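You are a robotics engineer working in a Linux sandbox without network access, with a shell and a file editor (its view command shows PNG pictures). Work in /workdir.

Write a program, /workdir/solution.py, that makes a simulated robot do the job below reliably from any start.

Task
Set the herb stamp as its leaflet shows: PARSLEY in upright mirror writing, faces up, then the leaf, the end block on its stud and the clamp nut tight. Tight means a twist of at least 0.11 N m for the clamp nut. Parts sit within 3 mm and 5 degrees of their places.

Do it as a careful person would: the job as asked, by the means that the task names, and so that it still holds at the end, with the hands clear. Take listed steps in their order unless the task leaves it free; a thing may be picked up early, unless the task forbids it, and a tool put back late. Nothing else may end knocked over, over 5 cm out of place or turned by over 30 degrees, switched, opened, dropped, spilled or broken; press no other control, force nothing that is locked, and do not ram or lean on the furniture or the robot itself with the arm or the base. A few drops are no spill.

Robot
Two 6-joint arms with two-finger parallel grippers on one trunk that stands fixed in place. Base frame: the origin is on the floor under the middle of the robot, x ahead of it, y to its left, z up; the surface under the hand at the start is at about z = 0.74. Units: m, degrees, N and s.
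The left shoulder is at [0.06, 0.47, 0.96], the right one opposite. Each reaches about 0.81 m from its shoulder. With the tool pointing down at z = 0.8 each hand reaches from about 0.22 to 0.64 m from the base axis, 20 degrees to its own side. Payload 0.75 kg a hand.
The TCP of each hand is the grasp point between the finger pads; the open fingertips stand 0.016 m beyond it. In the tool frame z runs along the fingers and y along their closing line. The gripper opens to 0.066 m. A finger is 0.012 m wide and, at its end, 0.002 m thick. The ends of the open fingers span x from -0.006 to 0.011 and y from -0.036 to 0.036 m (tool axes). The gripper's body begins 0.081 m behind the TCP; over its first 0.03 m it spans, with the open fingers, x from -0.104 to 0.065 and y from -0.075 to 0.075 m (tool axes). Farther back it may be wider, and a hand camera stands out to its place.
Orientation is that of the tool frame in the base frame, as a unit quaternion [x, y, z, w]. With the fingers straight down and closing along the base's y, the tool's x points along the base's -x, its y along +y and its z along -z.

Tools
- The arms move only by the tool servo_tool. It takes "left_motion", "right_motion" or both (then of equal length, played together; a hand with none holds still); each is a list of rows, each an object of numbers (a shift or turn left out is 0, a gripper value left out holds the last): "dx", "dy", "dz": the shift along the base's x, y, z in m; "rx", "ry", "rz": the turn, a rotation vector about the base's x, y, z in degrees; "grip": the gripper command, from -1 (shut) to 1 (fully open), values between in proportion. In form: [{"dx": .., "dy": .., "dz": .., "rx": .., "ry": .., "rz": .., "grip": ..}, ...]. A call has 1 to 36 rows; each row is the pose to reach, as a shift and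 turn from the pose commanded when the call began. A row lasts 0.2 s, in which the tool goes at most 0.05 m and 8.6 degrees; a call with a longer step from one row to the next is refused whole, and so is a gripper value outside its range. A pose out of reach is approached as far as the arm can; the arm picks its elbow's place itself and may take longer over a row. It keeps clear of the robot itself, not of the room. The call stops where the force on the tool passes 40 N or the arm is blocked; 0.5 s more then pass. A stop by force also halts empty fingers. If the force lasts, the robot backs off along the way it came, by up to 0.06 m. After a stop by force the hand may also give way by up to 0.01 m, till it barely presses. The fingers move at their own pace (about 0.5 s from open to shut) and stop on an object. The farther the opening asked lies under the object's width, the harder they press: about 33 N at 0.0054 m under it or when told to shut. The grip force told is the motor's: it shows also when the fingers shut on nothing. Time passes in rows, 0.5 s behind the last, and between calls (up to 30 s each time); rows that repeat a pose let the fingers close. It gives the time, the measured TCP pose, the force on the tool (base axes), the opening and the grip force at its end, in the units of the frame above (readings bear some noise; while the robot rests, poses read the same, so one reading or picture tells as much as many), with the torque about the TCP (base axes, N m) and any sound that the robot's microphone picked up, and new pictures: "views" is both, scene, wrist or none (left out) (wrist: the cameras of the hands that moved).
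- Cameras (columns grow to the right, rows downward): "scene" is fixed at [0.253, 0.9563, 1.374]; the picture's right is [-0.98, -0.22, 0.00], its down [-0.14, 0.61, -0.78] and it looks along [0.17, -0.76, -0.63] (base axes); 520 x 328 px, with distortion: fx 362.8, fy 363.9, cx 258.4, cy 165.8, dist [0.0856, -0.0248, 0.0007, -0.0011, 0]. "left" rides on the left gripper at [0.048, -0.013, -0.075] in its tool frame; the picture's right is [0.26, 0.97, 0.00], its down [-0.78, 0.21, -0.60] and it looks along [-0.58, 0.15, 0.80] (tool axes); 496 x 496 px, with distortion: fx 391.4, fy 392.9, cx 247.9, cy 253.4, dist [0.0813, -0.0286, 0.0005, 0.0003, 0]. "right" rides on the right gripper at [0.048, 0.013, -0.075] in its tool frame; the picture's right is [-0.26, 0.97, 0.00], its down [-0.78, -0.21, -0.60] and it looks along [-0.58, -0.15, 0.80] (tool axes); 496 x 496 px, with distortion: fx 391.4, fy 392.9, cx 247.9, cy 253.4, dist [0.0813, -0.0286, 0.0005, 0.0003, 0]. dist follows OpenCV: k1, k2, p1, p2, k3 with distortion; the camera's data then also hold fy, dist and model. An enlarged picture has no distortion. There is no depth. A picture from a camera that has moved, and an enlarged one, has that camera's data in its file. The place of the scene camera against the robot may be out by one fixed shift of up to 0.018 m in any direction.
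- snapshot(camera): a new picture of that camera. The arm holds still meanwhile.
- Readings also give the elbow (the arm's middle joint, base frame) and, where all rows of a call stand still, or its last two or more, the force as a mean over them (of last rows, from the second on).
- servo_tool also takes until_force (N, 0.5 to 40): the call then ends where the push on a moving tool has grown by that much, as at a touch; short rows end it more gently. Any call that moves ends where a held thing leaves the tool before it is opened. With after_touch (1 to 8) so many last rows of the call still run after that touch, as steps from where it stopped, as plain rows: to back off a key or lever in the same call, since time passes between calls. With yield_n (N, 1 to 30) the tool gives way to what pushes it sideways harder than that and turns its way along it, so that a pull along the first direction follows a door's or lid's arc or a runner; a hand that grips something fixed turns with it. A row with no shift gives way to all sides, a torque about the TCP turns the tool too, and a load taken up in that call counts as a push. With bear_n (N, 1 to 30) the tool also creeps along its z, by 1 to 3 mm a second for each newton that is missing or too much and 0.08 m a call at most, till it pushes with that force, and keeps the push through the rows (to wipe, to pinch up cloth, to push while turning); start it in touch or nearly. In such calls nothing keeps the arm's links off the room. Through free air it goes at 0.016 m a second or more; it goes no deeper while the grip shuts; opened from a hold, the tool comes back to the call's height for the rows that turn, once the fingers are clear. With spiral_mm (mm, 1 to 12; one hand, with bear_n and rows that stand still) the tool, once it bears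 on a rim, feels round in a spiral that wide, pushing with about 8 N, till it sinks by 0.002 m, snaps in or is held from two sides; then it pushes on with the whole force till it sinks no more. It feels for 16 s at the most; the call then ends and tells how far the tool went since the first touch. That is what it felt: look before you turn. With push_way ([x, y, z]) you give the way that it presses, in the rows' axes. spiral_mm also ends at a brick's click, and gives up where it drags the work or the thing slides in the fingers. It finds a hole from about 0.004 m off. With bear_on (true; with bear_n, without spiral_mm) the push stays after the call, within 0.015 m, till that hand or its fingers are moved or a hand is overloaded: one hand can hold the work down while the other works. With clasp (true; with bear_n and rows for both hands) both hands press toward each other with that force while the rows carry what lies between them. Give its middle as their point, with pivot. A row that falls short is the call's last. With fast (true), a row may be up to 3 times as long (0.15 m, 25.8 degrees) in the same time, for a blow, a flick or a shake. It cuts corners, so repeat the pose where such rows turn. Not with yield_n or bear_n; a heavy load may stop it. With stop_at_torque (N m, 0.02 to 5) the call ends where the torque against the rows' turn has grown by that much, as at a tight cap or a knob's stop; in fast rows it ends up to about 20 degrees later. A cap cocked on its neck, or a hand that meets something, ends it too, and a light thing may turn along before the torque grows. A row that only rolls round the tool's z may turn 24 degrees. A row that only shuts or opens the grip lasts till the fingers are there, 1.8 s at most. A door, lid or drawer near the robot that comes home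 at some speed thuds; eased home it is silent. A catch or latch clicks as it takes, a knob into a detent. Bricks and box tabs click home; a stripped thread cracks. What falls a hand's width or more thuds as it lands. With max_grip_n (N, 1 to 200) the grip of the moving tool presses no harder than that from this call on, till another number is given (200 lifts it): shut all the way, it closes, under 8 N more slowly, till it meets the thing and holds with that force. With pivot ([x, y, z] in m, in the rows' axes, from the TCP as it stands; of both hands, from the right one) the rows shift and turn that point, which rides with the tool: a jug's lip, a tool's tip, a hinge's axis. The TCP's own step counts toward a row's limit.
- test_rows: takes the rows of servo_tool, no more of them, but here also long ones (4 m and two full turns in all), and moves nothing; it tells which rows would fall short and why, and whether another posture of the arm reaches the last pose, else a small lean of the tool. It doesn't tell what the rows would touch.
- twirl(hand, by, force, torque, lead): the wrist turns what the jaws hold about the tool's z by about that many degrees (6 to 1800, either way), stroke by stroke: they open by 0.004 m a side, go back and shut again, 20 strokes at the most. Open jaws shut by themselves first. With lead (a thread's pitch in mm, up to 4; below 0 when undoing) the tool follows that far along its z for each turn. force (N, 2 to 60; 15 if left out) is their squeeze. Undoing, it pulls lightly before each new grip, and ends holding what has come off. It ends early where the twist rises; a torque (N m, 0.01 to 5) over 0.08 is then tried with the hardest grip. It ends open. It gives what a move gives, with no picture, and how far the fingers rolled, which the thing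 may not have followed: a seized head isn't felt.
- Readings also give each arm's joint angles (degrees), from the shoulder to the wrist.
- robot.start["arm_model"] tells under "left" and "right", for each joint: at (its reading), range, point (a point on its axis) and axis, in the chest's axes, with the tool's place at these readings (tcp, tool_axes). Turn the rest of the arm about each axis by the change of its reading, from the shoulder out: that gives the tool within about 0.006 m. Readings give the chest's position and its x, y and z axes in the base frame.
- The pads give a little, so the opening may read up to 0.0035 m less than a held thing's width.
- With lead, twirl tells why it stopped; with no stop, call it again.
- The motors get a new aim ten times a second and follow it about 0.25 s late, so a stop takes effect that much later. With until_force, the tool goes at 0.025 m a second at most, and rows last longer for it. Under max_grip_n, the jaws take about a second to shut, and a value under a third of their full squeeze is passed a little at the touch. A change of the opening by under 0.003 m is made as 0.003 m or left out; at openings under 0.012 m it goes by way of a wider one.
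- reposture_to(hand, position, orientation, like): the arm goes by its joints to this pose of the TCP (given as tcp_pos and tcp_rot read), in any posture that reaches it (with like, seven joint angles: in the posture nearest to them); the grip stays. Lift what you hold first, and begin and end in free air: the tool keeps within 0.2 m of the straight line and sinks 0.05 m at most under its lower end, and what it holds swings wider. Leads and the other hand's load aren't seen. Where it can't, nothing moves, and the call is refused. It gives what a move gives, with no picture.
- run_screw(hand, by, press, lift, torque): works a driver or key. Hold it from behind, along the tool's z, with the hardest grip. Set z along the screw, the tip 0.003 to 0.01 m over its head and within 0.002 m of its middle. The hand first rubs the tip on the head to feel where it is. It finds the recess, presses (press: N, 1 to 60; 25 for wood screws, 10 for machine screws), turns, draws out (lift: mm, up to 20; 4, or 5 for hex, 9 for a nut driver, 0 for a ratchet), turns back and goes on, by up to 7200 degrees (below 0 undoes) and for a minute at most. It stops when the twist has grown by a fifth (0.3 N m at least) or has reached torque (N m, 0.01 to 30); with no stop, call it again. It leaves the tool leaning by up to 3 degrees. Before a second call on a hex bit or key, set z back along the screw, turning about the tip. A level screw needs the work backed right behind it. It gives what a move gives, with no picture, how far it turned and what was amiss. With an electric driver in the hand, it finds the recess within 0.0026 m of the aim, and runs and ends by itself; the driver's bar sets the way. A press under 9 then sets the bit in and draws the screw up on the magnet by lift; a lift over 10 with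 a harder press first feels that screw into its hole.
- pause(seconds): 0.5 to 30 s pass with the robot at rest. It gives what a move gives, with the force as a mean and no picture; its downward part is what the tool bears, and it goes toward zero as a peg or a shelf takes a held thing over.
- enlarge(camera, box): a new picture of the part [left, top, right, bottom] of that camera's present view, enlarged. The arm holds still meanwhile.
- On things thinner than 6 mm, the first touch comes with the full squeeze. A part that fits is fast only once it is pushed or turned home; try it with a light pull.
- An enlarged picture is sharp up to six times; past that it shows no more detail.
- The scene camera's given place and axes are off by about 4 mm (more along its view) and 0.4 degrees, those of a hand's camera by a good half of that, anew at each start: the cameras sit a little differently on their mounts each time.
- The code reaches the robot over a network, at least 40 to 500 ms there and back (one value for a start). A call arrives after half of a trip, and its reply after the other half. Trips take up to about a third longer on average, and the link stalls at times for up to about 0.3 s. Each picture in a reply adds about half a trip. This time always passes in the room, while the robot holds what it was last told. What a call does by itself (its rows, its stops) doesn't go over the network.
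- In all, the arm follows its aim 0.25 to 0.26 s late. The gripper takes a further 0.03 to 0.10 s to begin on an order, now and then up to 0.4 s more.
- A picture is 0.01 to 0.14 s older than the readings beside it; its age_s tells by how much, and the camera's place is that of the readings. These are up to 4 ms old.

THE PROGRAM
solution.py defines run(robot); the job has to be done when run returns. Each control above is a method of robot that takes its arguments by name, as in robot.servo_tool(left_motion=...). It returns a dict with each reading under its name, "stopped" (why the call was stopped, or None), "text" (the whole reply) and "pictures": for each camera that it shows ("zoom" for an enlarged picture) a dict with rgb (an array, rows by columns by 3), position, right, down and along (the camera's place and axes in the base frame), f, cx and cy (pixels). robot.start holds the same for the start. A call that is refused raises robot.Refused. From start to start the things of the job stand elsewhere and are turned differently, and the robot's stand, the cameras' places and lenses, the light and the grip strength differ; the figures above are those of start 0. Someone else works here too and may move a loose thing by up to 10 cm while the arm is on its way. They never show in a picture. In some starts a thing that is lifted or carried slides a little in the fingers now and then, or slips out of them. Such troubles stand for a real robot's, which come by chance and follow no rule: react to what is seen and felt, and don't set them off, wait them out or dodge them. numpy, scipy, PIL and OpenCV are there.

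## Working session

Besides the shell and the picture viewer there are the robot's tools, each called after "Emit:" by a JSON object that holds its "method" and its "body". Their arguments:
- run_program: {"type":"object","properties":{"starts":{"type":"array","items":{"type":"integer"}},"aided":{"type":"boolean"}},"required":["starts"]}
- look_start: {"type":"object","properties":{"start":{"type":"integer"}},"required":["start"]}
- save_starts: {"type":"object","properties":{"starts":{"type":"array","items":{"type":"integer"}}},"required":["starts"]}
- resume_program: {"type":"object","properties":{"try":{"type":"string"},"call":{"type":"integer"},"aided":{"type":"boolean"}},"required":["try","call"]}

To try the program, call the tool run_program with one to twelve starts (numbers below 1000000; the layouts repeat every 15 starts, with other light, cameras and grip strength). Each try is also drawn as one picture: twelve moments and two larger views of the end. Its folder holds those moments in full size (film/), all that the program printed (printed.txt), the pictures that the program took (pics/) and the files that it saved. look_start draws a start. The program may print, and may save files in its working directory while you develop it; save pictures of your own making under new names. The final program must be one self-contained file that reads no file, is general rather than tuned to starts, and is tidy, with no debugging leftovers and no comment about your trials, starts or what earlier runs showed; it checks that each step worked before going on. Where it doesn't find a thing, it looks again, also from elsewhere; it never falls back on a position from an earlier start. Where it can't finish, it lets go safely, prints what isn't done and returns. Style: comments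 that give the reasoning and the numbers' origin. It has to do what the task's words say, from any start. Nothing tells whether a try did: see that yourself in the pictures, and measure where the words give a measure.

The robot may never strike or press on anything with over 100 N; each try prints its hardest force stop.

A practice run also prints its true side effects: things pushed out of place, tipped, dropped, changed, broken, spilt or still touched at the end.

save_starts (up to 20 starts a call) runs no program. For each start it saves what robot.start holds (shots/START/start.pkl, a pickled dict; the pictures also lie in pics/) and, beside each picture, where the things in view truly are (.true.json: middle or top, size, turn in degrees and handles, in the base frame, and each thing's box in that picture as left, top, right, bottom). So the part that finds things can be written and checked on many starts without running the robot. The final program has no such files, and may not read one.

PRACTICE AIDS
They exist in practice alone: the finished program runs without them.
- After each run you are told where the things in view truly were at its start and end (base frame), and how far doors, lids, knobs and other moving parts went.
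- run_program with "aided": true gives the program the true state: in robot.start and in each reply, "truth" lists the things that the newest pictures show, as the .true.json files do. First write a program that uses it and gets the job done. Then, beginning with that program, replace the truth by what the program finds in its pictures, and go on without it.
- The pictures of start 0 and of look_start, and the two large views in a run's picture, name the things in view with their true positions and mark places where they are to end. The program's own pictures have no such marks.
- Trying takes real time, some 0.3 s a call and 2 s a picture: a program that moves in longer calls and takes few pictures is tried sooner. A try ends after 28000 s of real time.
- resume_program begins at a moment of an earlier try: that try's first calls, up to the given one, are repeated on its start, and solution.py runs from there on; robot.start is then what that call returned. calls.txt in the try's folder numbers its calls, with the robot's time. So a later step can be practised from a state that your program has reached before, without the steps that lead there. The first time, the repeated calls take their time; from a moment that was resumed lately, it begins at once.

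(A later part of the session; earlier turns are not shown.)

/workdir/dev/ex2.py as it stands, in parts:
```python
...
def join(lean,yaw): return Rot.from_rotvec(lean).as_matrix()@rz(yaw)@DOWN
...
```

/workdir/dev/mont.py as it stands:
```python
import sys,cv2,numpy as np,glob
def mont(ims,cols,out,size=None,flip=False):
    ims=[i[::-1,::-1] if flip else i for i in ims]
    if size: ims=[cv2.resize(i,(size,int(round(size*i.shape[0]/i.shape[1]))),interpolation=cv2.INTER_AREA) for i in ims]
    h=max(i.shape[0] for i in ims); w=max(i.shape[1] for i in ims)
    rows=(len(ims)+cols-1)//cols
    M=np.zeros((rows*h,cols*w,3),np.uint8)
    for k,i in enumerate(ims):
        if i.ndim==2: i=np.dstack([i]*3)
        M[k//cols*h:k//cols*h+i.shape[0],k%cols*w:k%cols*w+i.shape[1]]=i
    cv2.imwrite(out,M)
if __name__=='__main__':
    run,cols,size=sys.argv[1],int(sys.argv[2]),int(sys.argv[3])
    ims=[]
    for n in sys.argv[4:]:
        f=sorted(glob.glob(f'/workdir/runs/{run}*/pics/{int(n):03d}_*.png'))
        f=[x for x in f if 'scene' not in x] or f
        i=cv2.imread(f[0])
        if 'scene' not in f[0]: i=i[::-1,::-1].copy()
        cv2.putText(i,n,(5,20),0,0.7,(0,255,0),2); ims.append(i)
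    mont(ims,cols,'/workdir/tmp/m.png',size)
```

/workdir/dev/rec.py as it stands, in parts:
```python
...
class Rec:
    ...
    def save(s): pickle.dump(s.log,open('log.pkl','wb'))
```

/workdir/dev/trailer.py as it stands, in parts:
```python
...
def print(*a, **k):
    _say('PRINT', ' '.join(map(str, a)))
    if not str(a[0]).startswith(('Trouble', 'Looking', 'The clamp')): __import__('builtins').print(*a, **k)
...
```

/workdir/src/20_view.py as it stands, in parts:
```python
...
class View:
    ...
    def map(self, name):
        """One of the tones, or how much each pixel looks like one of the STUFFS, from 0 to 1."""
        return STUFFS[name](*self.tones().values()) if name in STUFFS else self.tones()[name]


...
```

Emit:
{"method": "run_program", "body": {"starts": [521,522,523,524,525,526,527,528,529,530], "aided": false}}

```text
start 521: the program ran to its end; ended at 1089 s after 454 calls; force stops 0; side effects: none; picture: runs/067_start521/film.png
truly, at the start (base frame, m): stamp holder middle [0.517, 0.083, 0.758], turned 9.0 degrees; letter e block middle [0.465, 0.446, 0.755], turned 178.0 degrees; letter s block middle [0.367, 0.085, 0.755], turned -170.0 degrees; letter a block middle [0.768, 0.329, 0.755], turned -155.0 degrees; letter p block middle [0.37, 0.192, 0.755], turned -2.0 degrees; leaf block middle [0.405, 0.243, 0.755], turned 146.0 degrees; letter y block middle [0.638, 0.161, 0.755], turned 153.0 degrees; letter r block middle [0.685, 0.176, 0.755], turned 121.0 degrees; letter l block middle [0.452, 0.328, 0.755], turned 66.0 degrees; end block middle [0.432, -0.015, 0.748], turned 52.0 degrees; clamp nut middle [0.608, -0.042, 0.746], turned -44.0 degrees; letter f block middle [0.537, 0.363, 0.763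], turned -90.0 degrees; letter t block middle [0.589, 0.279, 0.763], turned -90.0 degrees; letter board middle [0.589, 0.3, 0.746], turned -90.0 degrees; letter v block middle [0.641, 0.237, 0.763], turned -90.0 degrees; letter b block middle [0.641, 0.321, 0.763], turned -90.0 degrees
truly, at the end (base frame, m): stamp holder middle [0.465, 0.124, 0.758], turned 43.0 degrees; letter e block middle [0.464, 0.124, 0.763], turned 43.0 degrees; letter s block middle [0.489, 0.147, 0.763], turned 43.0 degrees; letter a block middle [0.514, 0.171, 0.763], turned 43.0 degrees; letter p block middle [0.527, 0.182, 0.763], turned 43.0 degrees; leaf block middle [0.439, 0.101, 0.763], turned 43.0 degrees; letter y block middle [0.452, 0.113, 0.763], turned 43.0 degrees; letter r block middle [0.502, 0.159, 0.763], turned 43.0 degrees; letter l block middle [0.477, 0.136, 0.763], turned 43.0 degrees; end block middle [0.414, 0.076, 0.756], turned 43.0 degrees; clamp nut middle [0.405, 0.068, 0.77], turned -22.0 degrees; ribbon die middle [0.499, -0.56, 0.747], turned -90.0 degrees; clover die middle [0.509, -0.64, 0.747], turned -90.0 degrees; square die middle [0.514, -0.72, 0.747], turned -90.0 degrees; bridge bar middle [0.489, -0.405, 0.746], turned -87.0 degrees; piston middle [0.591, -0.605, 0.753], turned -90.0 degrees
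Trouble: the P is not where it was
Looking for the P
The stamp is set, and the clamp nut took a twist of 0.28 N m.

start 522: the program ran to its end; ended at 1335 s after 482 calls; force stops 0; side effects: none; picture: runs/067_start522/film.png
truly, at the start (base frame, m): stamp holder middle [0.545, -0.031, 0.758], turned -92.0 degrees; letter e block middle [0.662, 0.234, 0.755], turned 157.0 degrees; letter s block middle [0.454, 0.025, 0.755], turned 63.0 degrees; letter a block middle [0.455, -0.022, 0.755], turned -20.0 degrees; letter p block middle [0.341, 0.15, 0.755], turned -166.0 degrees; leaf block middle [0.323, 0.034, 0.755], turned 169.0 degrees; letter y block middle [0.606, 0.086, 0.755], turned 65.0 degrees; letter r block middle [0.509, 0.433, 0.755], turned -37.0 degrees; letter l block middle [0.546, 0.135, 0.755], turned -133.0 degrees; end block middle [0.325, -0.056, 0.748], turned 37.0 degrees; clamp nut middle [0.485, 0.109, 0.746], turned -81.0 degrees; thumb nut middle [0.444, -0.32, 0.747], turned -90.0 degrees; thumb nut middle [0.514, -0.31, 0.747], turned -90.0 degrees; press screw middle [0.619, -0.31, 0.776], turned -90.0 degrees; screw holder middle [0.619, -0.31, 0.757], turned -90.0 degrees; herb marker middle [0.659, -0.015, 0.743], turned -86.0 degrees
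truly, at the end (base frame, m): stamp holder middle [0.459, -0.185, 0.758], turned -77.0 degrees; letter e block middle [0.458, -0.185, 0.763], turned -77.0 degrees; letter p block middle [0.478, -0.267, 0.763], turned -77.0 degrees; leaf block middle [0.451, -0.151, 0.763], turned -77.0 degrees; letter y block middle [0.455, -0.168, 0.763], turned -77.0 degrees; letter r block middle [0.469, -0.234, 0.763], turned -77.0 degrees; end block middle [0.443, -0.117, 0.756], turned -77.0 degrees; clamp nut middle [0.441, -0.105, 0.77], turned -168.0 degrees; ribbon die middle [0.449, -0.61, 0.747], turned -90.0 degrees; clover die middle [0.459, -0.69, 0.747], turned -90.0 degrees; bridge bar middle [0.439, -0.455, 0.746], turned -87.0 degrees; square die middle [0.464, -0.77, 0.747], turned -90.0 degrees; piston middle [0.541, -0.655, 0.753], turned -90.0 degrees; thumb nut middle [0.444, -0.32, 0.747], turned -90.0 degrees; extruder barrel middle [0.629, -0.62, 0.78], turned -90.0 degrees; letter f block middle [0.487, 0.313, 0.763], turned -90.0 degrees
The stamp is set, and the clamp nut took a twist of 0.24 N m.

start 523: the program ran to its end; ended at 1018 s after 440 calls; force stops 0; side effects: none; picture: runs/067_start523/film.png
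truly, at the start (base frame, m): stamp holder middle [0.496, -0.101, 0.758], turned -26.0 degrees; letter e block middle [0.784, 0.43, 0.755], turned -92.0 degrees; letter s block middle [0.553, 0.041, 0.755], turned -45.0 degrees; letter a block middle [0.784, 0.367, 0.755], turned 99.0 degrees; letter p block middle [0.65, 0.107, 0.755], turned 170.0 degrees; leaf block middle [0.461, 0.216, 0.755], turned 66.0 degrees; letter y block middle [0.508, 0.238, 0.755], turned -39.0 degrees; letter r block middle [0.656, 0.429, 0.755], turned -40.0 degrees; letter l block middle [0.453, 0.283, 0.755], turned 162.0 degrees; end block middle [0.604, 0.162, 0.748], turned 34.0 degrees; letter f block middle [0.587, 0.363, 0.763], turned -90.0 degrees; letter t block middle [0.639, 0.279, 0.763], turned -90.0 degrees; letter board middle [0.639, 0.3, 0.746], turned -90.0 degrees; thumb nut middle [0.544, -0.27, 0.747], turned -90.0 degrees; letter b block middle [0.691, 0.321, 0.763], turned -90.0 degrees; letter v block middle [0.691, 0.237, 0.763], turned -90.0 degrees
truly, at the end (base frame, m): stamp holder middle [0.38, 0.038, 0.758], turned 32.0 degrees; letter e block middle [0.38, 0.038, 0.763], turned 32.0 degrees; letter s block middle [0.409, 0.055, 0.763], turned 32.0 degrees; letter a block middle [0.438, 0.073, 0.763], turned 32.0 degrees; letter p block middle [0.452, 0.082, 0.763], turned 32.0 degrees; leaf block middle [0.35, 0.02, 0.763], turned 32.0 degrees; letter y block middle [0.364, 0.029, 0.763], turned 31.0 degrees; letter r block middle [0.423, 0.064, 0.763], turned 32.0 degrees; letter l block middle [0.394, 0.047, 0.763], turned 32.0 degrees; end block middle [0.32, 0.0, 0.756], turned 31.0 degrees; clamp nut middle [0.31, -0.005, 0.77], turned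 125.0 degrees; ribbon die middle [0.549, -0.56, 0.747], turned -90.0 degrees; clover die middle [0.559, -0.64, 0.747], turned -90.0 degrees; square die middle [0.564, -0.72, 0.747], turned -90.0 degrees; bridge bar middle [0.539, -0.405, 0.746], turned -87.0 degrees; piston middle [0.641, -0.605, 0.753], turned -90.0 degrees
The stamp is set, and the clamp nut took a twist of 0.17 N m.

start 524: the program ran to its end; ended at 1077 s after 413 calls; force stops 0; side effects: none; picture: runs/067_start524/film.png
truly, at the start (base frame, m): stamp holder middle [0.385, 0.156, 0.758], turned 12.0 degrees; letter e block middle [0.388, 0.281, 0.755], turned -21.0 degrees; letter s block middle [0.356, 0.364, 0.755], turned -32.0 degrees; letter a block middle [0.67, 0.465, 0.755], turned 136.0 degrees; letter p block middle [0.632, 0.219, 0.755], turned 3.0 degrees; leaf block middle [0.402, 0.0, 0.755], turned -46.0 degrees; letter y block middle [0.598, 0.116, 0.755], turned -146.0 degrees; letter r block middle [0.295, 0.294, 0.755], turned -87.0 degrees; letter l block middle [0.558, 0.041, 0.755], turned 83.0 degrees; end block middle [0.464, 0.036, 0.748], turned 72.0 degrees; clamp nut middle [0.437, -0.075, 0.746], turned 36.0 degrees; letter f block middle [0.487, 0.413, 0.763], turned -90.0 degrees; letter t block middle [0.539, 0.329, 0.763], turned -90.0 degrees; letter board middle [0.539, 0.35, 0.746], turned -90.0 degrees; letter v block middle [0.591, 0.287, 0.763], turned -90.0 degrees; letter b block middle [0.591, 0.371, 0.763], turned -90.0 degrees
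truly, at the end (base frame, m): stamp holder middle [0.385, 0.156, 0.758], turned 12.0 degrees; letter e block middle [0.384, 0.156, 0.763], turned 12.0 degrees; letter s block middle [0.417, 0.163, 0.763], turned 12.0 degrees; letter a block middle [0.451, 0.17, 0.763], turned 12.0 degrees; letter p block middle [0.467, 0.173, 0.763], turned 12.0 degrees; leaf block middle [0.351, 0.149, 0.763], turned 12.0 degrees; letter y block middle [0.367, 0.152, 0.763], turned 12.0 degrees; letter r block middle [0.434, 0.166, 0.763], turned 12.0 degrees; letter l block middle [0.401, 0.159, 0.763], turned 12.0 degrees; end block middle [0.315, 0.141, 0.756], turned 11.0 degrees; clamp nut middle [0.304, 0.139, 0.77], turned 34.0 degrees; clover die middle [0.459, -0.59, 0.747], turned -90.0 degrees; ribbon die middle [0.449, -0.51, 0.747], turned -90.0 degrees; square die middle [0.464, -0.67, 0.747], turned -90.0 degrees; piston middle [0.541, -0.555, 0.753], turned -90.0 degrees; bridge bar middle [0.439, -0.355, 0.746], turned -87.0 degrees
Trouble: the end block lies otherwise than it seemed to
The stamp is set, and the clamp nut took a twist of 0.20 N m.

start 525: the program ran to its end; ended at 1014 s after 401 calls; force stops 0; side effects: none; picture: runs/067_start525/film.png
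truly, at the start (base frame, m): stamp holder middle [0.312, 0.168, 0.758], turned -68.0 degrees; letter e block middle [0.596, 0.322, 0.755], turned 114.0 degrees; letter s block middle [0.563, 0.14, 0.755], turned 133.0 degrees; letter a block middle [0.551, 0.321, 0.755], turned -51.0 degrees; letter p block middle [0.635, 0.215, 0.762], turned -150.0 degrees; leaf block middle [0.503, 0.616, 0.755], turned -22.0 degrees; letter y block middle [0.432, 0.089, 0.755], turned 146.0 degrees; letter r block middle [0.49, 0.275, 0.755], turned 113.0 degrees; letter l block middle [0.538, 0.21, 0.755], turned -138.0 degrees; end block middle [0.482, 0.178, 0.748], turned 108.0 degrees; clamp nut middle [0.496, -0.024, 0.746], turned -22.0 degrees; letter t block middle [0.539, 0.429, 0.763], turned -90.0 degrees; letter f block middle [0.487, 0.513, 0.763], turned -90.0 degrees; letter board middle [0.539, 0.45, 0.746], turned -90.0 degrees; letter v block middle [0.591, 0.387, 0.763], turned -90.0 degrees; letter b block middle [0.591, 0.471, 0.763], turned -90.0 degrees
truly, at the end (base frame, m): stamp holder middle [0.318, 0.163, 0.758], turned -68.0 degrees; letter e block middle [0.318, 0.163, 0.763], turned -68.0 degrees; letter s block middle [0.331, 0.132, 0.763], turned -68.0 degrees; letter a block middle [0.343, 0.1, 0.763], turned -68.0 degrees; letter p block middle [0.35, 0.085, 0.763], turned -68.0 degrees; leaf block middle [0.305, 0.195, 0.763], turned -68.0 degrees; letter y block middle [0.311, 0.179, 0.763], turned -68.0 degrees; letter r block middle [0.337, 0.116, 0.763], turned -68.0 degrees; letter l block middle [0.324, 0.148, 0.763], turned -68.0 degrees; end block middle [0.291, 0.229, 0.756], turned -68.0 degrees; clamp nut middle [0.287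, 0.24, 0.77], turned -90.0 degrees; square die middle [0.464, -0.57, 0.747], turned -90.0 degrees; letter f block middle [0.487, 0.513, 0.763], turned -90.0 degrees; clover die middle [0.459, -0.49, 0.747], turned -90.0 degrees; ribbon die middle [0.449, -0.41, 0.747], turned -90.0 degrees; letter t block middle [0.539, 0.429, 0.763], turned -90.0 degrees
Trouble: the leaf lies otherwise than it seemed to
The stamp is set, and the clamp nut took a twist of 0.18 N m.

start 526: the program ran to its end; ended at 1321 s after 525 calls; force stops 0; side effects: none; picture: runs/067_start526/film.png
truly, at the start (base frame, m): stamp holder middle [0.491, 0.045, 0.758], turned 6.0 degrees; letter e block middle [0.579, 0.122, 0.755], turned -44.0 degrees; letter s block middle [0.414, 0.149, 0.755], turned -45.0 degrees; letter a block middle [0.346, 0.181, 0.755], turned 143.0 degrees; letter p block middle [0.403, 0.108, 0.755], turned 11.0 degrees; leaf block middle [0.528, 0.117, 0.755], turned -3.0 degrees; letter y block middle [0.662, 0.36, 0.755], turned 97.0 degrees; letter r block middle [0.416, 0.255, 0.755], turned 37.0 degrees; letter l block middle [0.481, -0.085, 0.755], turned 95.0 degrees; end block middle [0.429, -0.041, 0.748], turned -166.0 degrees; clamp nut middle [0.466, -0.145, 0.746], turned 164.0 degrees; letter f block middle [0.487, 0.313, 0.763], turned -90.0 degrees; letter t block middle [0.539, 0.229, 0.763], turned -90.0 degrees; thumb nut middle [0.444, -0.32, 0.747], turned -90.0 degrees; letter board middle [0.539, 0.25, 0.746], turned -90.0 degrees; letter v block middle [0.591, 0.187, 0.763], turned -90.0 degrees
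truly, at the end (base frame, m): stamp holder middle [0.386, 0.056, 0.758], turned 28.0 degrees; letter e block middle [0.386, 0.055, 0.763], turned 28.0 degrees; letter s block middle [0.416, 0.071, 0.763], turned 28.0 degrees; letter a block middle [0.446, 0.087, 0.763], turned 28.0 degrees; letter p block middle [0.461, 0.095, 0.763], turned 28.0 degrees; leaf block middle [0.355, 0.039, 0.763], turned 28.0 degrees; letter y block middle [0.371, 0.047, 0.763], turned 28.0 degrees; letter r block middle [0.431, 0.079, 0.763], turned 28.0 degrees; letter l block middle [0.401, 0.063, 0.763], turned 28.0 degrees; end block middle [0.324, 0.022, 0.756], turned 28.0 degrees; clamp nut middle [0.313, 0.017, 0.77], turned 180.0 degrees; ribbon die middle [0.449, -0.61, 0.747], turned -90.0 degrees; clover die middle [0.459, -0.69, 0.747], turned -90.0 degrees; bridge bar middle [0.439, -0.455, 0.746], turned -87.0 degrees; square die middle [0.464, -0.77, 0.747], turned -90.0 degrees; piston middle [0.541, -0.655, 0.753], turned -90.0 degrees
Trouble: the A is not in its place
Looking for the A
Looking for the A
Looking for the A
The stamp is set, and the clamp nut took a twist of 0.19 N m.

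start 527: the program ran to its end; ended at 1522 s after 555 calls; force stops 0; side effects: none; picture: runs/067_start527/film.png
truly, at the start (base frame, m): stamp holder middle [0.396, -0.064, 0.758], turned -164.0 degrees; letter e block middle [0.427, 0.174, 0.755], turned -78.0 degrees; letter s block middle [0.493, 0.341, 0.755], turned -112.0 degrees; letter a block middle [0.602, -0.142, 0.762], turned -51.0 degrees; letter p block middle [0.403, 0.253, 0.755], turned -110.0 degrees; leaf block middle [0.543, -0.059, 0.755], turned 155.0 degrees; letter y block middle [0.441, -0.168, 0.755], turned 87.0 degrees; letter r block middle [0.646, 0.081, 0.755], turned 172.0 degrees; letter l block middle [0.69, 0.17, 0.755], turned 34.0 degrees; end block middle [0.332, 0.039, 0.748], turned 90.0 degrees; clamp nut middle [0.49, -0.296, 0.746], turned -120.0 degrees; letter f block middle [0.487, 0.213, 0.763], turned -90.0 degrees; letter t block middle [0.539, 0.129, 0.763], turned -90.0 degrees; letter board middle [0.539, 0.15, 0.746], turned -90.0 degrees; letter b block middle [0.591, 0.171, 0.763], turned -90.0 degrees; letter v block middle [0.591, 0.087, 0.763], turned -90.0 degrees
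truly, at the end (base frame, m): stamp holder middle [0.384, -0.104, 0.758], turned 170.0 degrees; letter e block middle [0.384, -0.105, 0.763], turned 170.0 degrees; letter s block middle [0.351, -0.099, 0.763], turned 170.0 degrees; letter a block middle [0.317, -0.093, 0.763], turned 170.0 degrees; letter p block middle [0.3, -0.09, 0.763], turned 170.0 degrees; leaf block middle [0.418, -0.11, 0.763], turned 171.0 degrees; letter y block middle [0.401, -0.108, 0.763], turned 170.0 degrees; letter r block middle [0.334, -0.096, 0.763], turned 170.0 degrees; letter l block middle [0.367, -0.102, 0.763], turned 170.0 degrees; end block middle [0.454, -0.116, 0.756], turned 170.0 degrees; clamp nut middle [0.465, -0.118, 0.77], turned 38.0 degrees; bridge bar middle [0.439, -0.555, 0.746], turned -87.0 degrees; ribbon die middle [0.449, -0.71, 0.747], turned -90.0 degrees; thumb nut middle [0.444, -0.42, 0.747], turned -90.0 degrees; clover die middle [0.459, -0.79, 0.747], turned -90.0 degrees; piston middle [0.541, -0.755, 0.753], turned -90.0 degrees
Looking for the end block
Trouble: the P is not where it was
Looking for the P
Trouble: the end block stays on the rim
The stamp is set, and the clamp nut took a twist of 0.21 N m.

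start 528: the program ran to its end; ended at 1019 s after 435 calls; force stops 0; side effects: none; picture: runs/067_start528/film.png
truly, at the start (base frame, m): stamp holder middle [0.373, -0.034, 0.758], turned 15.0 degrees; letter e block middle [0.77, 0.401, 0.755], turned 93.0 degrees; letter s block middle [0.582, 0.121, 0.755], turned 75.0 degrees; letter a block middle [0.657, 0.107, 0.755], turned 134.0 degrees; letter p block middle [0.564, 0.057, 0.755], turned 13.0 degrees; leaf block middle [0.429, 0.321, 0.755], turned -29.0 degrees; letter y block middle [0.354, 0.199, 0.755], turned 16.0 degrees; letter r block middle [0.706, 0.337, 0.755], turned -153.0 degrees; letter l block middle [0.379, 0.324, 0.755], turned -140.0 degrees; end block middle [0.399, 0.106, 0.748], turned -77.0 degrees; clamp nut middle [0.564, 0.173, 0.746], turned -60.0 degrees; letter f block middle [0.537, 0.363, 0.763], turned -90.0 degrees; letter t block middle [0.589, 0.279, 0.763], turned -90.0 degrees; thumb nut middle [0.564, -0.26, 0.747], turned -90.0 degrees; letter board middle [0.589, 0.3, 0.746], turned -90.0 degrees; letter v block middle [0.641, 0.237, 0.763], turned -90.0 degrees
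truly, at the end (base frame, m): stamp holder middle [0.368, 0.025, 0.758], turned 35.0 degrees; letter e block middle [0.367, 0.024, 0.763], turned 34.0 degrees; letter s block middle [0.396, 0.044, 0.763], turned 34.0 degrees; letter a block middle [0.423, 0.063, 0.763], turned 34.0 degrees; letter p block middle [0.438, 0.073, 0.763], turned 34.0 degrees; leaf block middle [0.339, 0.005, 0.763], turned 34.0 degrees; letter y block middle [0.353, 0.015, 0.763], turned 34.0 degrees; letter r block middle [0.41, 0.053, 0.763], turned 34.0 degrees; letter l block middle [0.381, 0.034, 0.763], turned 34.0 degrees; end block middle [0.31, -0.015, 0.756], turned 34.0 degrees; clamp nut middle [0.3, -0.022, 0.77], turned -175.0 degrees; ribbon die middle [0.499, -0.56, 0.747], turned -90.0 degrees; clover die middle [0.509, -0.64, 0.747], turned -90.0 degrees; square die middle [0.514, -0.72, 0.747], turned -90.0 degrees; bridge bar middle [0.489, -0.405, 0.746], turned -87.0 degrees; piston middle [0.591, -0.605, 0.753], turned -90.0 degrees
The stamp is set, and the clamp nut took a twist of 0.27 N m.

start 529: the program ran to its end; ended at 1136 s after 450 calls; force stops 0; side effects: none; picture: runs/067_start529/film.png
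truly, at the start (base frame, m): stamp holder middle [0.421, -0.127, 0.758], turned 54.0 degrees; letter e block middle [0.48, 0.019, 0.755], turned -106.0 degrees; letter s block middle [0.54, -0.02, 0.755], turned 97.0 degrees; letter a block middle [0.403, 0.25, 0.755], turned 26.0 degrees; letter p block middle [0.382, 0.14, 0.755], turned 60.0 degrees; leaf block middle [0.585, -0.03, 0.755], turned -172.0 degrees; letter y block middle [0.443, 0.31, 0.755], turned -89.0 degrees; letter r block middle [0.741, 0.21, 0.755], turned 173.0 degrees; letter l block middle [0.595, -0.114, 0.755], turned 108.0 degrees; end block middle [0.551, -0.184, 0.748], turned 88.0 degrees; clamp nut middle [0.461, -0.301, 0.746], turned -90.0 degrees; letter f block middle [0.487, 0.213, 0.763], turned -90.0 degrees; letter t block middle [0.539, 0.129, 0.763], turned -90.0 degrees; thumb nut middle [0.444, -0.42, 0.747], turned -90.0 degrees; letter board middle [0.539, 0.15, 0.746], turned -90.0 degrees; thumb nut middle [0.514, -0.41, 0.747], turned -90.0 degrees
truly, at the end (base frame, m): stamp holder middle [0.39, -0.159, 0.758], turned 65.0 degrees; letter e block middle [0.39, -0.159, 0.763], turned 66.0 degrees; letter s block middle [0.404, -0.128, 0.763], turned 66.0 degrees; letter a block middle [0.418, -0.097, 0.763], turned 66.0 degrees; letter p block middle [0.425, -0.082, 0.763], turned 66.0 degrees; leaf block middle [0.375, -0.191, 0.763], turned 65.0 degrees; letter y block middle [0.383, -0.175, 0.763], turned 66.0 degrees; letter r block middle [0.411, -0.113, 0.763], turned 66.0 degrees; letter l block middle [0.397, -0.144, 0.763], turned 66.0 degrees; end block middle [0.36, -0.223, 0.756], turned 65.0 degrees; clamp nut middle [0.355, -0.234, 0.77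], turned -38.0 degrees; bridge bar middle [0.439, -0.555, 0.746], turned -87.0 degrees; ribbon die middle [0.449, -0.71, 0.747], turned -90.0 degrees; thumb nut middle [0.444, -0.42, 0.747], turned -90.0 degrees; clover die middle [0.459, -0.79, 0.747], turned -90.0 degrees; piston middle [0.541, -0.755, 0.753], turned -90.0 degrees
The stamp is set, and the clamp nut took a twist of 0.24 N m.

start 530: the program ran to its end; ended at 1198 s after 420 calls; force stops 0; side effects: none; picture: runs/067_start530/film.png
truly, at the start (base frame, m): stamp holder middle [0.545, -0.002, 0.758], turned -95.0 degrees; letter e block middle [0.343, 0.355, 0.755], turned -5.0 degrees; letter s block middle [0.333, 0.13, 0.755], turned -160.0 degrees; letter a block middle [0.681, 0.263, 0.755], turned -127.0 degrees; letter p block middle [0.518, 0.226, 0.755], turned -151.0 degrees; leaf block middle [0.447, 0.036, 0.755], turned 129.0 degrees; letter y block middle [0.347, 0.178, 0.755], turned 163.0 degrees; letter r block middle [0.417, 0.351, 0.755], turned 3.0 degrees; letter l block middle [0.581, 0.153, 0.748], turned 35.0 degrees; end block middle [0.395, 0.293, 0.748], turned -35.0 degrees; clamp nut middle [0.487, -0.136, 0.746], turned -166.0 degrees; letter t block middle [0.539, 0.329, 0.763], turned -90.0 degrees; letter f block middle [0.487, 0.413, 0.763], turned -90.0 degrees; letter v block middle [0.591, 0.287, 0.763], turned -90.0 degrees; letter board middle [0.539, 0.35, 0.746], turned -90.0 degrees; letter b block middle [0.591, 0.371, 0.763], turned -90.0 degrees
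truly, at the end (base frame, m): stamp holder middle [0.43, 0.125, 0.758], turned -96.0 degrees; letter e block middle [0.431, 0.126, 0.763], turned -97.0 degrees; letter s block middle [0.427, 0.092, 0.763], turned -97.0 degrees; letter a block middle [0.423, 0.058, 0.763], turned -97.0 degrees; letter p block middle [0.421, 0.041, 0.763], turned -97.0 degrees; leaf block middle [0.434, 0.16, 0.763], turned -97.0 degrees; letter y block middle [0.432, 0.143, 0.763], turned -97.0 degrees; letter r block middle [0.425, 0.075, 0.763], turned -97.0 degrees; letter l block middle [0.429, 0.109, 0.763], turned -97.0 degrees; end block middle [0.438, 0.195, 0.756], turned -97.0 degrees; clamp nut middle [0.439, 0.207, 0.77], turned 84.0 degrees; clover die middle [0.459, -0.59, 0.747], turned -90.0 degrees; ribbon die middle [0.449, -0.51, 0.747], turned -90.0 degrees; square die middle [0.464, -0.67, 0.747], turned -90.0 degrees; piston middle [0.541, -0.555, 0.753], turned -90.0 degrees; bridge bar middle [0.439, -0.355, 0.746], turned -87.0 degrees
Looking for the L
The stamp is set, and the clamp nut took a twist of 0.25 N m.
```

```bash
cd /workdir; python - <<'E'
from PIL import Image
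import glob
fs=[sorted(glob.glob(f'runs/067_start{s}/pics/*t.png'))[-1] for s in (522,526)]
print(fs)
im=Image.new('RGB',(1488,744))
for i,f in enumerate(fs): im.paste(Image.open(f).convert('RGB').resize((744,744),Image.LANCZOS),(744*i,0))
im.save('tmp/end522.png')
import numpy as np
D={521:[(465,124),(527,182),(514,171),(502,159),(489,147),(477,136),(464,124),(452,113),(439,101),(414,76),(405,68)],
522:[(459,-185),(478,-267),None,(469,-234),None,None,(458,-185),(455,-168),(451,-151),(443,-117),(441,-105)],
523:[(380,38),(452,82),(438,73),(423,64),(409,55),(394,47),(380,38),(364,29),(350,20),(320,0),(310,-5)],
524:[(385,156),(467,173),(451,170),(434,166),(417,163),(401,159),(384,156),(367,152),(351,149),(315,141),(304,139)],
525:[(318,163),(350,85),(343,100),(337,116),(331,132),(324,148),(318,163),(311,179),(305,195),(291,229),(287,240)],
526:[(386,56),(461,95),(446,87),(431,79),(416,71),(401,63),(386,55),(371,47),(355,39),(324,22),(313,17)],
527:[(384,-104),(300,-90),(317,-93),(334,-96),(351,-99),(367,-102),(384,-105),(401,-108),(418,-110),(454,-116),(465,-118)],
528:[(368,25),(438,73),(423,63),(410,53),(396,44),(381,34),(367,24),(353,15),(339,5),(310,-15),(300,-22)],
529:[(390,-159),(425,-82),(418,-97),(411,-113),(404,-128),(397,-144),(390,-159),(383,-175),(375,-191),(360,-223),(355,-234)],
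530:[(430,125),(421,41),(423,58),(425,75),(427,92),(429,109),(431,126),(432,143),(434,160),(438,195),(439,207)]}
Y={521:43,522:-77,523:32,524:12,525:-68,526:28,527:170,528:35,529:65,530:-96}
T=[84.5-17*i for i in range(8)]+[-71,-83]
for s,d in D.items():
    a=np.radians(Y[s]);u=np.array([np.cos(a),np.sin(a)])
    print(s,' '.join('  - ' if p is None else '%4.1f'%np.linalg.norm(np.array(p)-d[0]-t*u) for p,t in zip(d[1:],T)))
E
sed -n 2400,2475p solution.py
```

```text
['runs/067_start522/pics/537_right.png', 'runs/067_start526/pics/577_left.png']
521  0.4  1.0  0.6  0.5  0.8  0.7  1.0  0.9  1.0  0.9
522  0.3   -   1.4   -    -   1.0  0.1  0.5  1.2  1.1
523  0.8  1.1  0.8  1.0  0.3  0.5  1.2  0.8  0.4  1.1
524  0.9  0.0  0.6  0.8  0.5  0.5  1.0  0.3  0.6  0.3
525  0.5  0.5  0.2  0.5  0.3  0.5  0.5  0.1  0.4  0.1
526  0.8  0.8  0.8  0.8  0.9  0.9  0.9  1.0  1.0  0.3
527  1.0  0.9  0.8  0.8  1.1  1.0  1.0  0.0  0.3  0.8
528  0.9  0.8  1.2  0.6  0.7  0.9  0.7  0.8  0.7  0.6
529  0.8  1.0  0.4  0.7  0.1  0.5  0.4  0.8  0.3  0.2
530  0.2  0.1  0.4  0.6  0.8  1.1  0.6  0.8  0.8  0.6
            raise Trouble("the fingers missed the clamp nut")

    def run_down(self):
        """Turns the nut to its seat, which takes 6.4 turns. The fingers open only a little between
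        the strokes, so that they pass the leaf."""
        hand, nut = self.setter, self.bench.nut
        for _ in range(12):
            # A stroke brings it down by 1.1 mm, and its height is seen to about 2 mm. Near its seat
            # the stop is set finer, as a weak grip slips round the flutes at 0.15 N m.
            near_seat = (inverse(self.bench.holder.pose @ nut.seat) @ nut.pose)[2, 3] < 3.5
            if hand.roll(self.stroke_end, sink=2.0, stop_at_torque=0.1 if near_seat else 0.15):
                if hand.empty:
                    raise Trouble("the fingers have lost the clamp nut")
                if near_seat:
                    return
                hand.roll(-self.stroke_end, sink=-2.0)
                raise Trouble("the clamp nut bound before it was down, and has been turned back")
            hand.grip(self.nut_opening)
            hand.roll(-self.stroke_end, sink=-2.0)
            self.grip_nut()
        raise Trouble("the clamp nut doesn't meet its seat")

    def twist_home(self):
        """After a stop the wrist turns back a little, so the last twist is made in small steps and
        measured. It is given up at the first slip, which would work the nut out of the fingers."""
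        hand, readings, width = self.setter, [], self.setter.opening
        self.twists.append(0.0)
        for _ in range(8):
            roll = hand.backward(hand.command)[5] + 1.5
            if roll > JOINT_HIGH[5] or hand.roll(roll) or hand.opening < width - 0.6:
                return
            # One reading may be off by 0.04 N m, so three are averaged.
            readings.append(hand.twist - self.joint_twist)
            twist = sum(readings[-3:]) / 3
            gain = twist - self.twists[-1]
            self.twists[-1] += max(gain, 0)
            if twist > 0.22 or gain < (0.005 if self.tight and twist > 0.1 else -0.025):
                return

    @property
    def tight(self):
        """The aim is to pass the task's 0.11 N m by a good margin. If the grip is too weak for
        that in several tries, the reading's noise will do as a margin."""
        return max(self.twists, default=0) > max(0.165 - 0.01 * len(self.twists), 0.13)

    def tighten(self):
        """Begins with the nut in the fingers, on its stud."""
        self.checked = False
        if len(self.twists) > 10:
            raise Defeat(f"the clamp nut takes only {max(self.twists):.2f} N m in this grip")
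        if self.twists:
            self.twist_home()
        # A nut that turns freely takes 0.025 N m.
        if not self.twists or self.twists[-1] < 0.06 and not self.tight:
            self.run_down()
            self.twist_home()
        # The nut has twelve flutes, and the fingers hold twice as well before a ridge as behind it.
        # They have slipped by some 7 degrees, so the next grip is half a flute on from this one.
        self.next_yaw = yaw_of(self.setter.pose) - 8
        self.setter.back_off(self.nut_opening)
        self.bench.nut.in_place = self.tight

    def tighten_again(self):
        hand, nut = self.setter, self.bench.nut
        yaw = self.next_yaw + 30 * round((heading(self.bench.holder.pose[:3, 0]) - self.next_yaw) / 30)
        self.travel(hand, backed(tool(nut.middle, yaw), HOVER), self.nut_opening)
        self.watch(hand, nut, 8)
        hand.go(tool(nut.middle + 14 * EZ, yaw_of(hand.pose)), pace=12)
        self.grip_nut()
        self.tighten()

    # --- The whole ---

    def step(self):
        """Does the next thing that is to be done, and tells whether there was any."""
        bench = self.bench
```

View /workdir/tmp/end522.png

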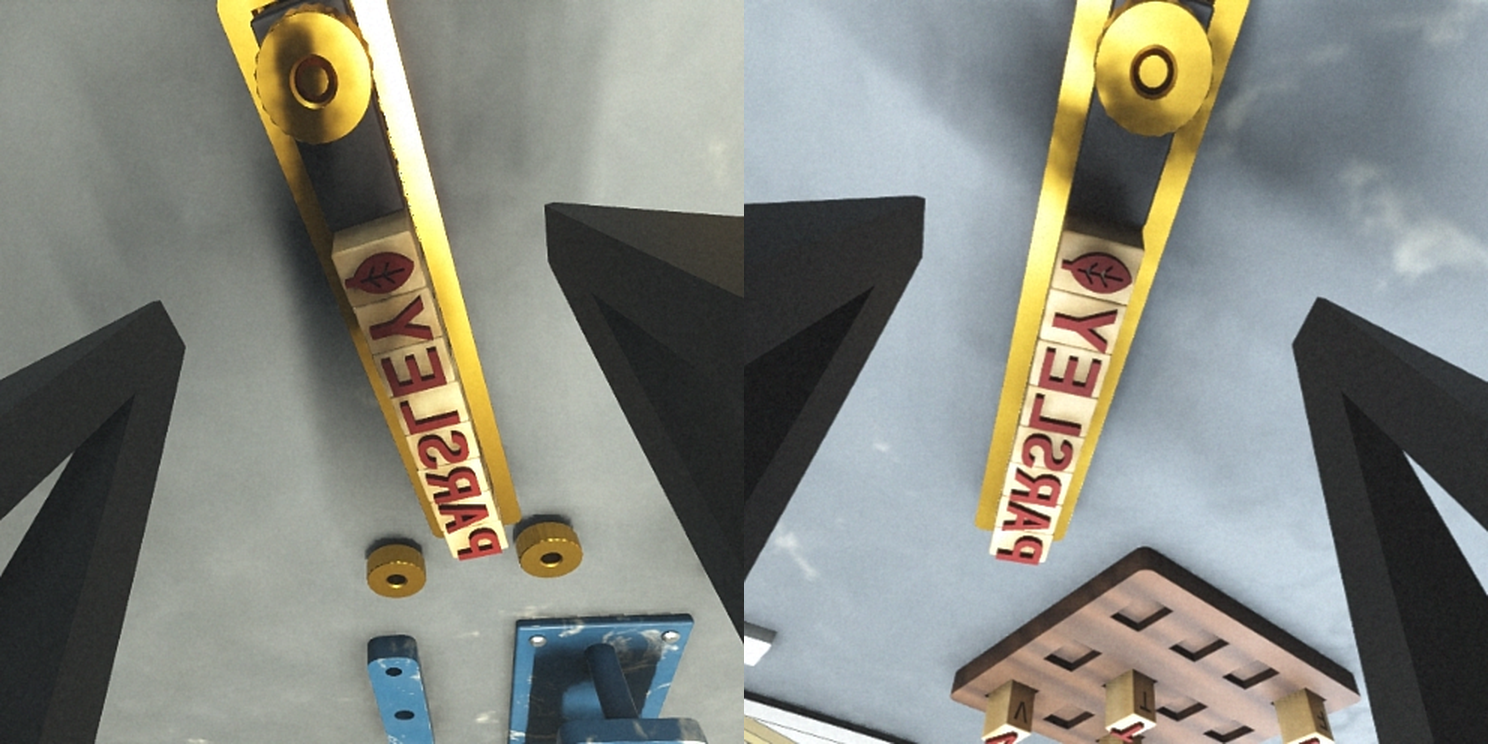

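```bash
cd /workdir; ls runs/067_start526/pics/*.png | wc -l; ls runs/067_start526/pics/*.png | xargs -n1 basename | tr '\n' ' '; echo; ls runs/066_start520/pics/*.png | xargs -n1 basename | tr '\n' ' '; cat dev/pic.py | head -30; grep -n "is not in its place" -B25 -A10 solution.py | sed -n 1,90p
```

```text
143
000_left.png 000_right.png 000_scene.png 008_right.png 011_right.png 013_right.png 016_right.png 019_right.png 024_left.png 027_left.png 030_left.png 032_left.png 035_left.png 038_left.png 040_left.png 043_left.png 046_left.png 049_left.png 055_right.png 057_right.png 064_left.png 067_left.png 075_left.png 078_left.png 080_left.png 082_left.png 087_left.png 089_left.png 095_left.png 103_left.png 106_left.png 108_left.png 111_left.png 117_left.png 121_left.png 123_left.png 129_left.png 131_left.png 134_left.png 143_left.png 146_left.png 148_left.png 151_left.png 154_left.png 156_left.png 158_left.png 160_left.png 164_left.png 168_left.png 170_left.png 175_left.png 183_left.png 187_left.png 190_left.png 192_left.png 194_left.png 198_left.png 201_left.png 203_left.png 208_left.png 216_left.png 218_left.png 221_left.png 223_left.png 227_left.png 229_left.png 233_left.png 241_left.png 243_left.png 245_left.png 249_left.png 251_left.png 254_left.png 262_left.png 265_left.png 267_left.png 271_left.png 273_left.png 281_left.png 291_left.png 297_right.png 299_right.png 302_right.png 307_right.png 313_left.png 315_left.png 318_left.png 320_left.png 323_left.png 331_left.png 334_left.png 336_left.png 340_left.png 345_left.png 347_left.png 349_left.png 354_left.png 356_left.png 359_left.png 366_left.png 369_left.png 372_left.png 375_left.png 380_left.png 383_left.png 385_left.png 389_left.png 391_left.png 395_left.png 402_left.png 404_left.png 406_left.png 409_left.png 411_left.png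 414_left.png 422_left.png 425_left.png 427_left.png 430_left.png 435_left.png 438_left.png 441_left.png 445_left.png 447_left.png 454_left.png 459_right.png 462_right.png 465_right.png 470_right.png 475_left.png 477_left.png 480_left.png 482_left.png 492_left.png 502_left.png 514_left.png 523_left.png 535_left.png 544_left.png 561_left.png 563_left.png 565_left.png 577_left.png 
000_left.png 000_right.png 000_scene.png 006_right.png 009_right.png 011_right.png 014_right.png 017_right.png 019_right.png 025_left.png 028_left.png 031_left.png 033_left.png 036_left.png 039_left.png 041_left.png 044_left.png 047_left.png 049_left.png 052_left.png 058_right.png 060_right.png 063_right.png 070_left.png 072_left.png 075_left.png 077_left.png 080_left.png 086_right.png 092_left.png 094_left.png 098_left.png 100_left.png 103_left.png 109_left.png 112_left.png 114_left.png 122_left.png 124_left.png 128_left.png 130_left.png 133_left.png 139_left.png 145_right.png 147_right.png 155_right.png 162_left.png 165_left.png 167_left.png 173_left.png 175_left.png 178_left.png 189_left.png 191_left.png 193_left.png 195_left.png 198_left.png 200_left.png 203_left.png 205_left.png 208_left.png 216_left.png 218_left.png 220_left.png 223_left.png 226_left.png 229_left.png 236_left.png 239_left.png 241_left.png 244_left.png 249_left.png 251_left.png 253_left.png 259_left.png 261_left.png 264_left.png 271_left.png 274_left.png 276_left.png 280_left.png 285_left.png 289_left.png 291_left.png 296_left.png 298_left.png 301_left.png 309_left.png 312_left.png 314_left.png 319_left.png 326_left.png 328_left.png 330_left.png 332_left.png 335_left.png 337_left.png 341_right.png 343_right.png 345_right.png 348_right.png 350_right.png 352_right.png 354_right.png 358_left.png 360_left.png 362_left.png 364_left.png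 367_left.png 369_left.png 371_left.png 373_left.png 375_left.png 377_left.png 379_left.png 382_left.png 384_left.png 386_left.png 388_left.png 390_left.png 393_left.png 396_left.png 401_left.png 403_left.png 411_left.png 413_left.png 415_left.png 417_left.png 419_left.png 421_left.png 425_left.png 428_left.png 430_left.png 435_left.png 444_left.png 446_left.png 449_left.png 451_left.png 455_left.png 457_left.png 460_left.png 468_left.png 470_left.png 472_left.png 475_left.png 480_left.png 483_left.png 485_left.png 489_left.png 491_left.png 495_left.png 503_left.png 505_left.png 507_left.png 511_left.png 513_left.png 517_left.png 524_left.png 528_left.png 530_left.png 534_left.png 536_left.png 539_left.png 546_left.png 548_left.png 550_left.png 554_left.png 556_left.png 564_left.png 566_left.png 568_left.png 573_left.png 575_left.png 586_left.png 597_left.png 606_left.png 615_left.png 625_left.png 634_left.png 643_left.png 655_left.png """python pic.py RUN cols size n n n : the wrist pictures of these calls -> tmp/m.png"""
import sys,glob,pickle,cv2
from mont import mont
L=pickle.load(open(glob.glob('/workdir/runs/%s*'%sys.argv[1])[0]+'/log.pkl','rb')); ims=[]
for n in map(int,sys.argv[4:]):
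    k=next(k for k in range(n,len(L)) if L[k][2].get('pictures'))
    name,p=next(iter(L[k][2]['pictures'].items())); i=p['rgb'][...,::-1]
    i=(i if name=='scene' else i[::-1,::-1]).copy(); cv2.putText(i,str(k),(5,20),0,0.7,(0,255,0),2); ims.append(i)
mont(ims,int(sys.argv[2]),'/workdir/tmp/m.png',int(sys.argv[3]))
2249-
2250-    def inspect(self):
2251-        """Looks over the stamp. A part that isn't seen in its place is looked at from elsewhere."""
2252-        hand, bench, views = self.setter, self.bench, []
2253-        # A covered part can't be seen, and is kept where it was seen before.
2254-        doubtful = [part for part in bench.parts if part.in_place and not bench.covered(part)]
2255-        for x, radius in ((-55, 12), (-100, 5), (20, 5)):
2256-            lookout = bench.holder.pose @ tool((x, 0, 105), 0)
2257-            if hand.spare(lookout) > 1.5:
2258-                self.travel(hand, lookout, FULL_OPENING)
2259-                views.append(hand.look())
2260-                self.watch(hand, bench.holder, radius, views[-1])
2261-                if bench.end_block.in_place:
2262-                    # The stud is hidden now, but the row has no room left to shift in.
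2263-                    bench.follow_row(views[-1], radius, ())
2264-                doubtful = [part for part in doubtful if not bench.sits(views[-1], part)]
2265-                if not doubtful:
2266-                    break
2267-        self.checked = True
2268-        if doubtful:
2269-            # Whatever was set after it has to come out again.
2270-            for part in bench.parts[bench.parts.index(doubtful[0]):]:
2271-                part.in_place = False
2272-            for part in doubtful:
2273-                part.lost = not any(bench.follow(view, part, 8) for view in views)
2274:            raise Trouble(f"the {doubtful[0].name} is not in its place")
2275-        # An end block that has slipped out over its stud may have fallen right into its place.
2276-        if bench.blocks["leaf"].in_place and not bench.end_block.in_place and bench.at_holder(bench.end_block, 0):
2277-            bench.end_block.in_place = any(bench.sits(view, bench.end_block) for view in views)
2278-
2279-    # --- Putting parts in. Poses are the held part's, in the holder's axes. ---
2280-
2281-    def hold_at(self, *places, **options):
2282-        hand = self.setter
2283-        hand.go(*[self.bench.holder.pose @ place @ inverse(hand.hold) for place in places], **options)
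2284-        return self.held_at()
--
2465-        self.travel(hand, backed(tool(nut.middle, yaw), HOVER), self.nut_opening)
2466-        self.watch(hand, nut, 8)
2467-        hand.go(tool(nut.middle + 14 * EZ, yaw_of(hand.pose)), pace=12)
2468-        self.grip_nut()
2469-        self.tighten()
2470-
2471-    # --- The whole ---
2472-
2473-    def step(self):
2474-        """Does the next thing that is to be done, and tells whether there was any."""
2475-        bench = self.bench
2476-        lost = next((thing for thing in (bench.holder, *bench.parts) if thing.lost), None)
2477-        part = next((part for part in bench.parts if not part.in_place), None)
2478-        if lost:
2479-            self.seek(lost)
2480-        elif self.setter is None:
2481-            self.choose_setter()
2482-        elif self.awkward(self.setter) > (10 if part is bench.parts[0] else 30):
2483-            self.bring_holder()
2484-        elif not self.checked:
2485-            self.inspect()
2486-        elif part is None:
2487-            return False
2488-        elif bench.on_stud(bench.nut):
2489-            if part is not bench.nut:
2490:                raise Defeat(f"the nut is on, but the {part.name} is not in its place")
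2491-            self.tighten_again()
2492-        elif stray := bench.stray(part):
2493-            self.ferry(stray)
2494-        elif grasp := self.planner.setting_grasp(part, self.setter):
2495-            self.set_part(part, grasp)
2496-        else:
2497-            self.ferry(part)
2498-        return True
2499-
2500-    def recover(self):
```

```bash
cd /workdir; cat > dev/up.py <<'E'
"""python dev/up.py RUNDIR cols size a b : the saved pictures numbered a..b -> tmp/m.png"""
import sys,glob,os,cv2,numpy as np
d,cols,size,a,b=sys.argv[1],*map(int,sys.argv[2:6])
ims=[]
for f in sorted(glob.glob(f'/workdir/runs/{d}/pics/*.png')):
    n=int(os.path.basename(f)[:3])
    if a<=n<=b:
        i=cv2.resize(cv2.imread(f)[::-1,::-1],(size,size),interpolation=cv2.INTER_AREA); cv2.putText(i,str(n),(5,20),0,0.7,(0,255,0),2); ims.append(i)
while len(ims)%cols: ims.append(np.zeros_like(ims[0]))
cv2.imwrite(sys.argv[6] if len(sys.argv)>6 else '/workdir/tmp/m.png',np.vstack([np.hstack(ims[i:i+cols]) for i in range(0,len(ims),cols)]))
E
python dev/up.py 067_start526 6 250 103 203 tmp/m1.png; python dev/up.py 066_start520 6 250 128 223 tmp/m2.png
```

```text
(no output)
```

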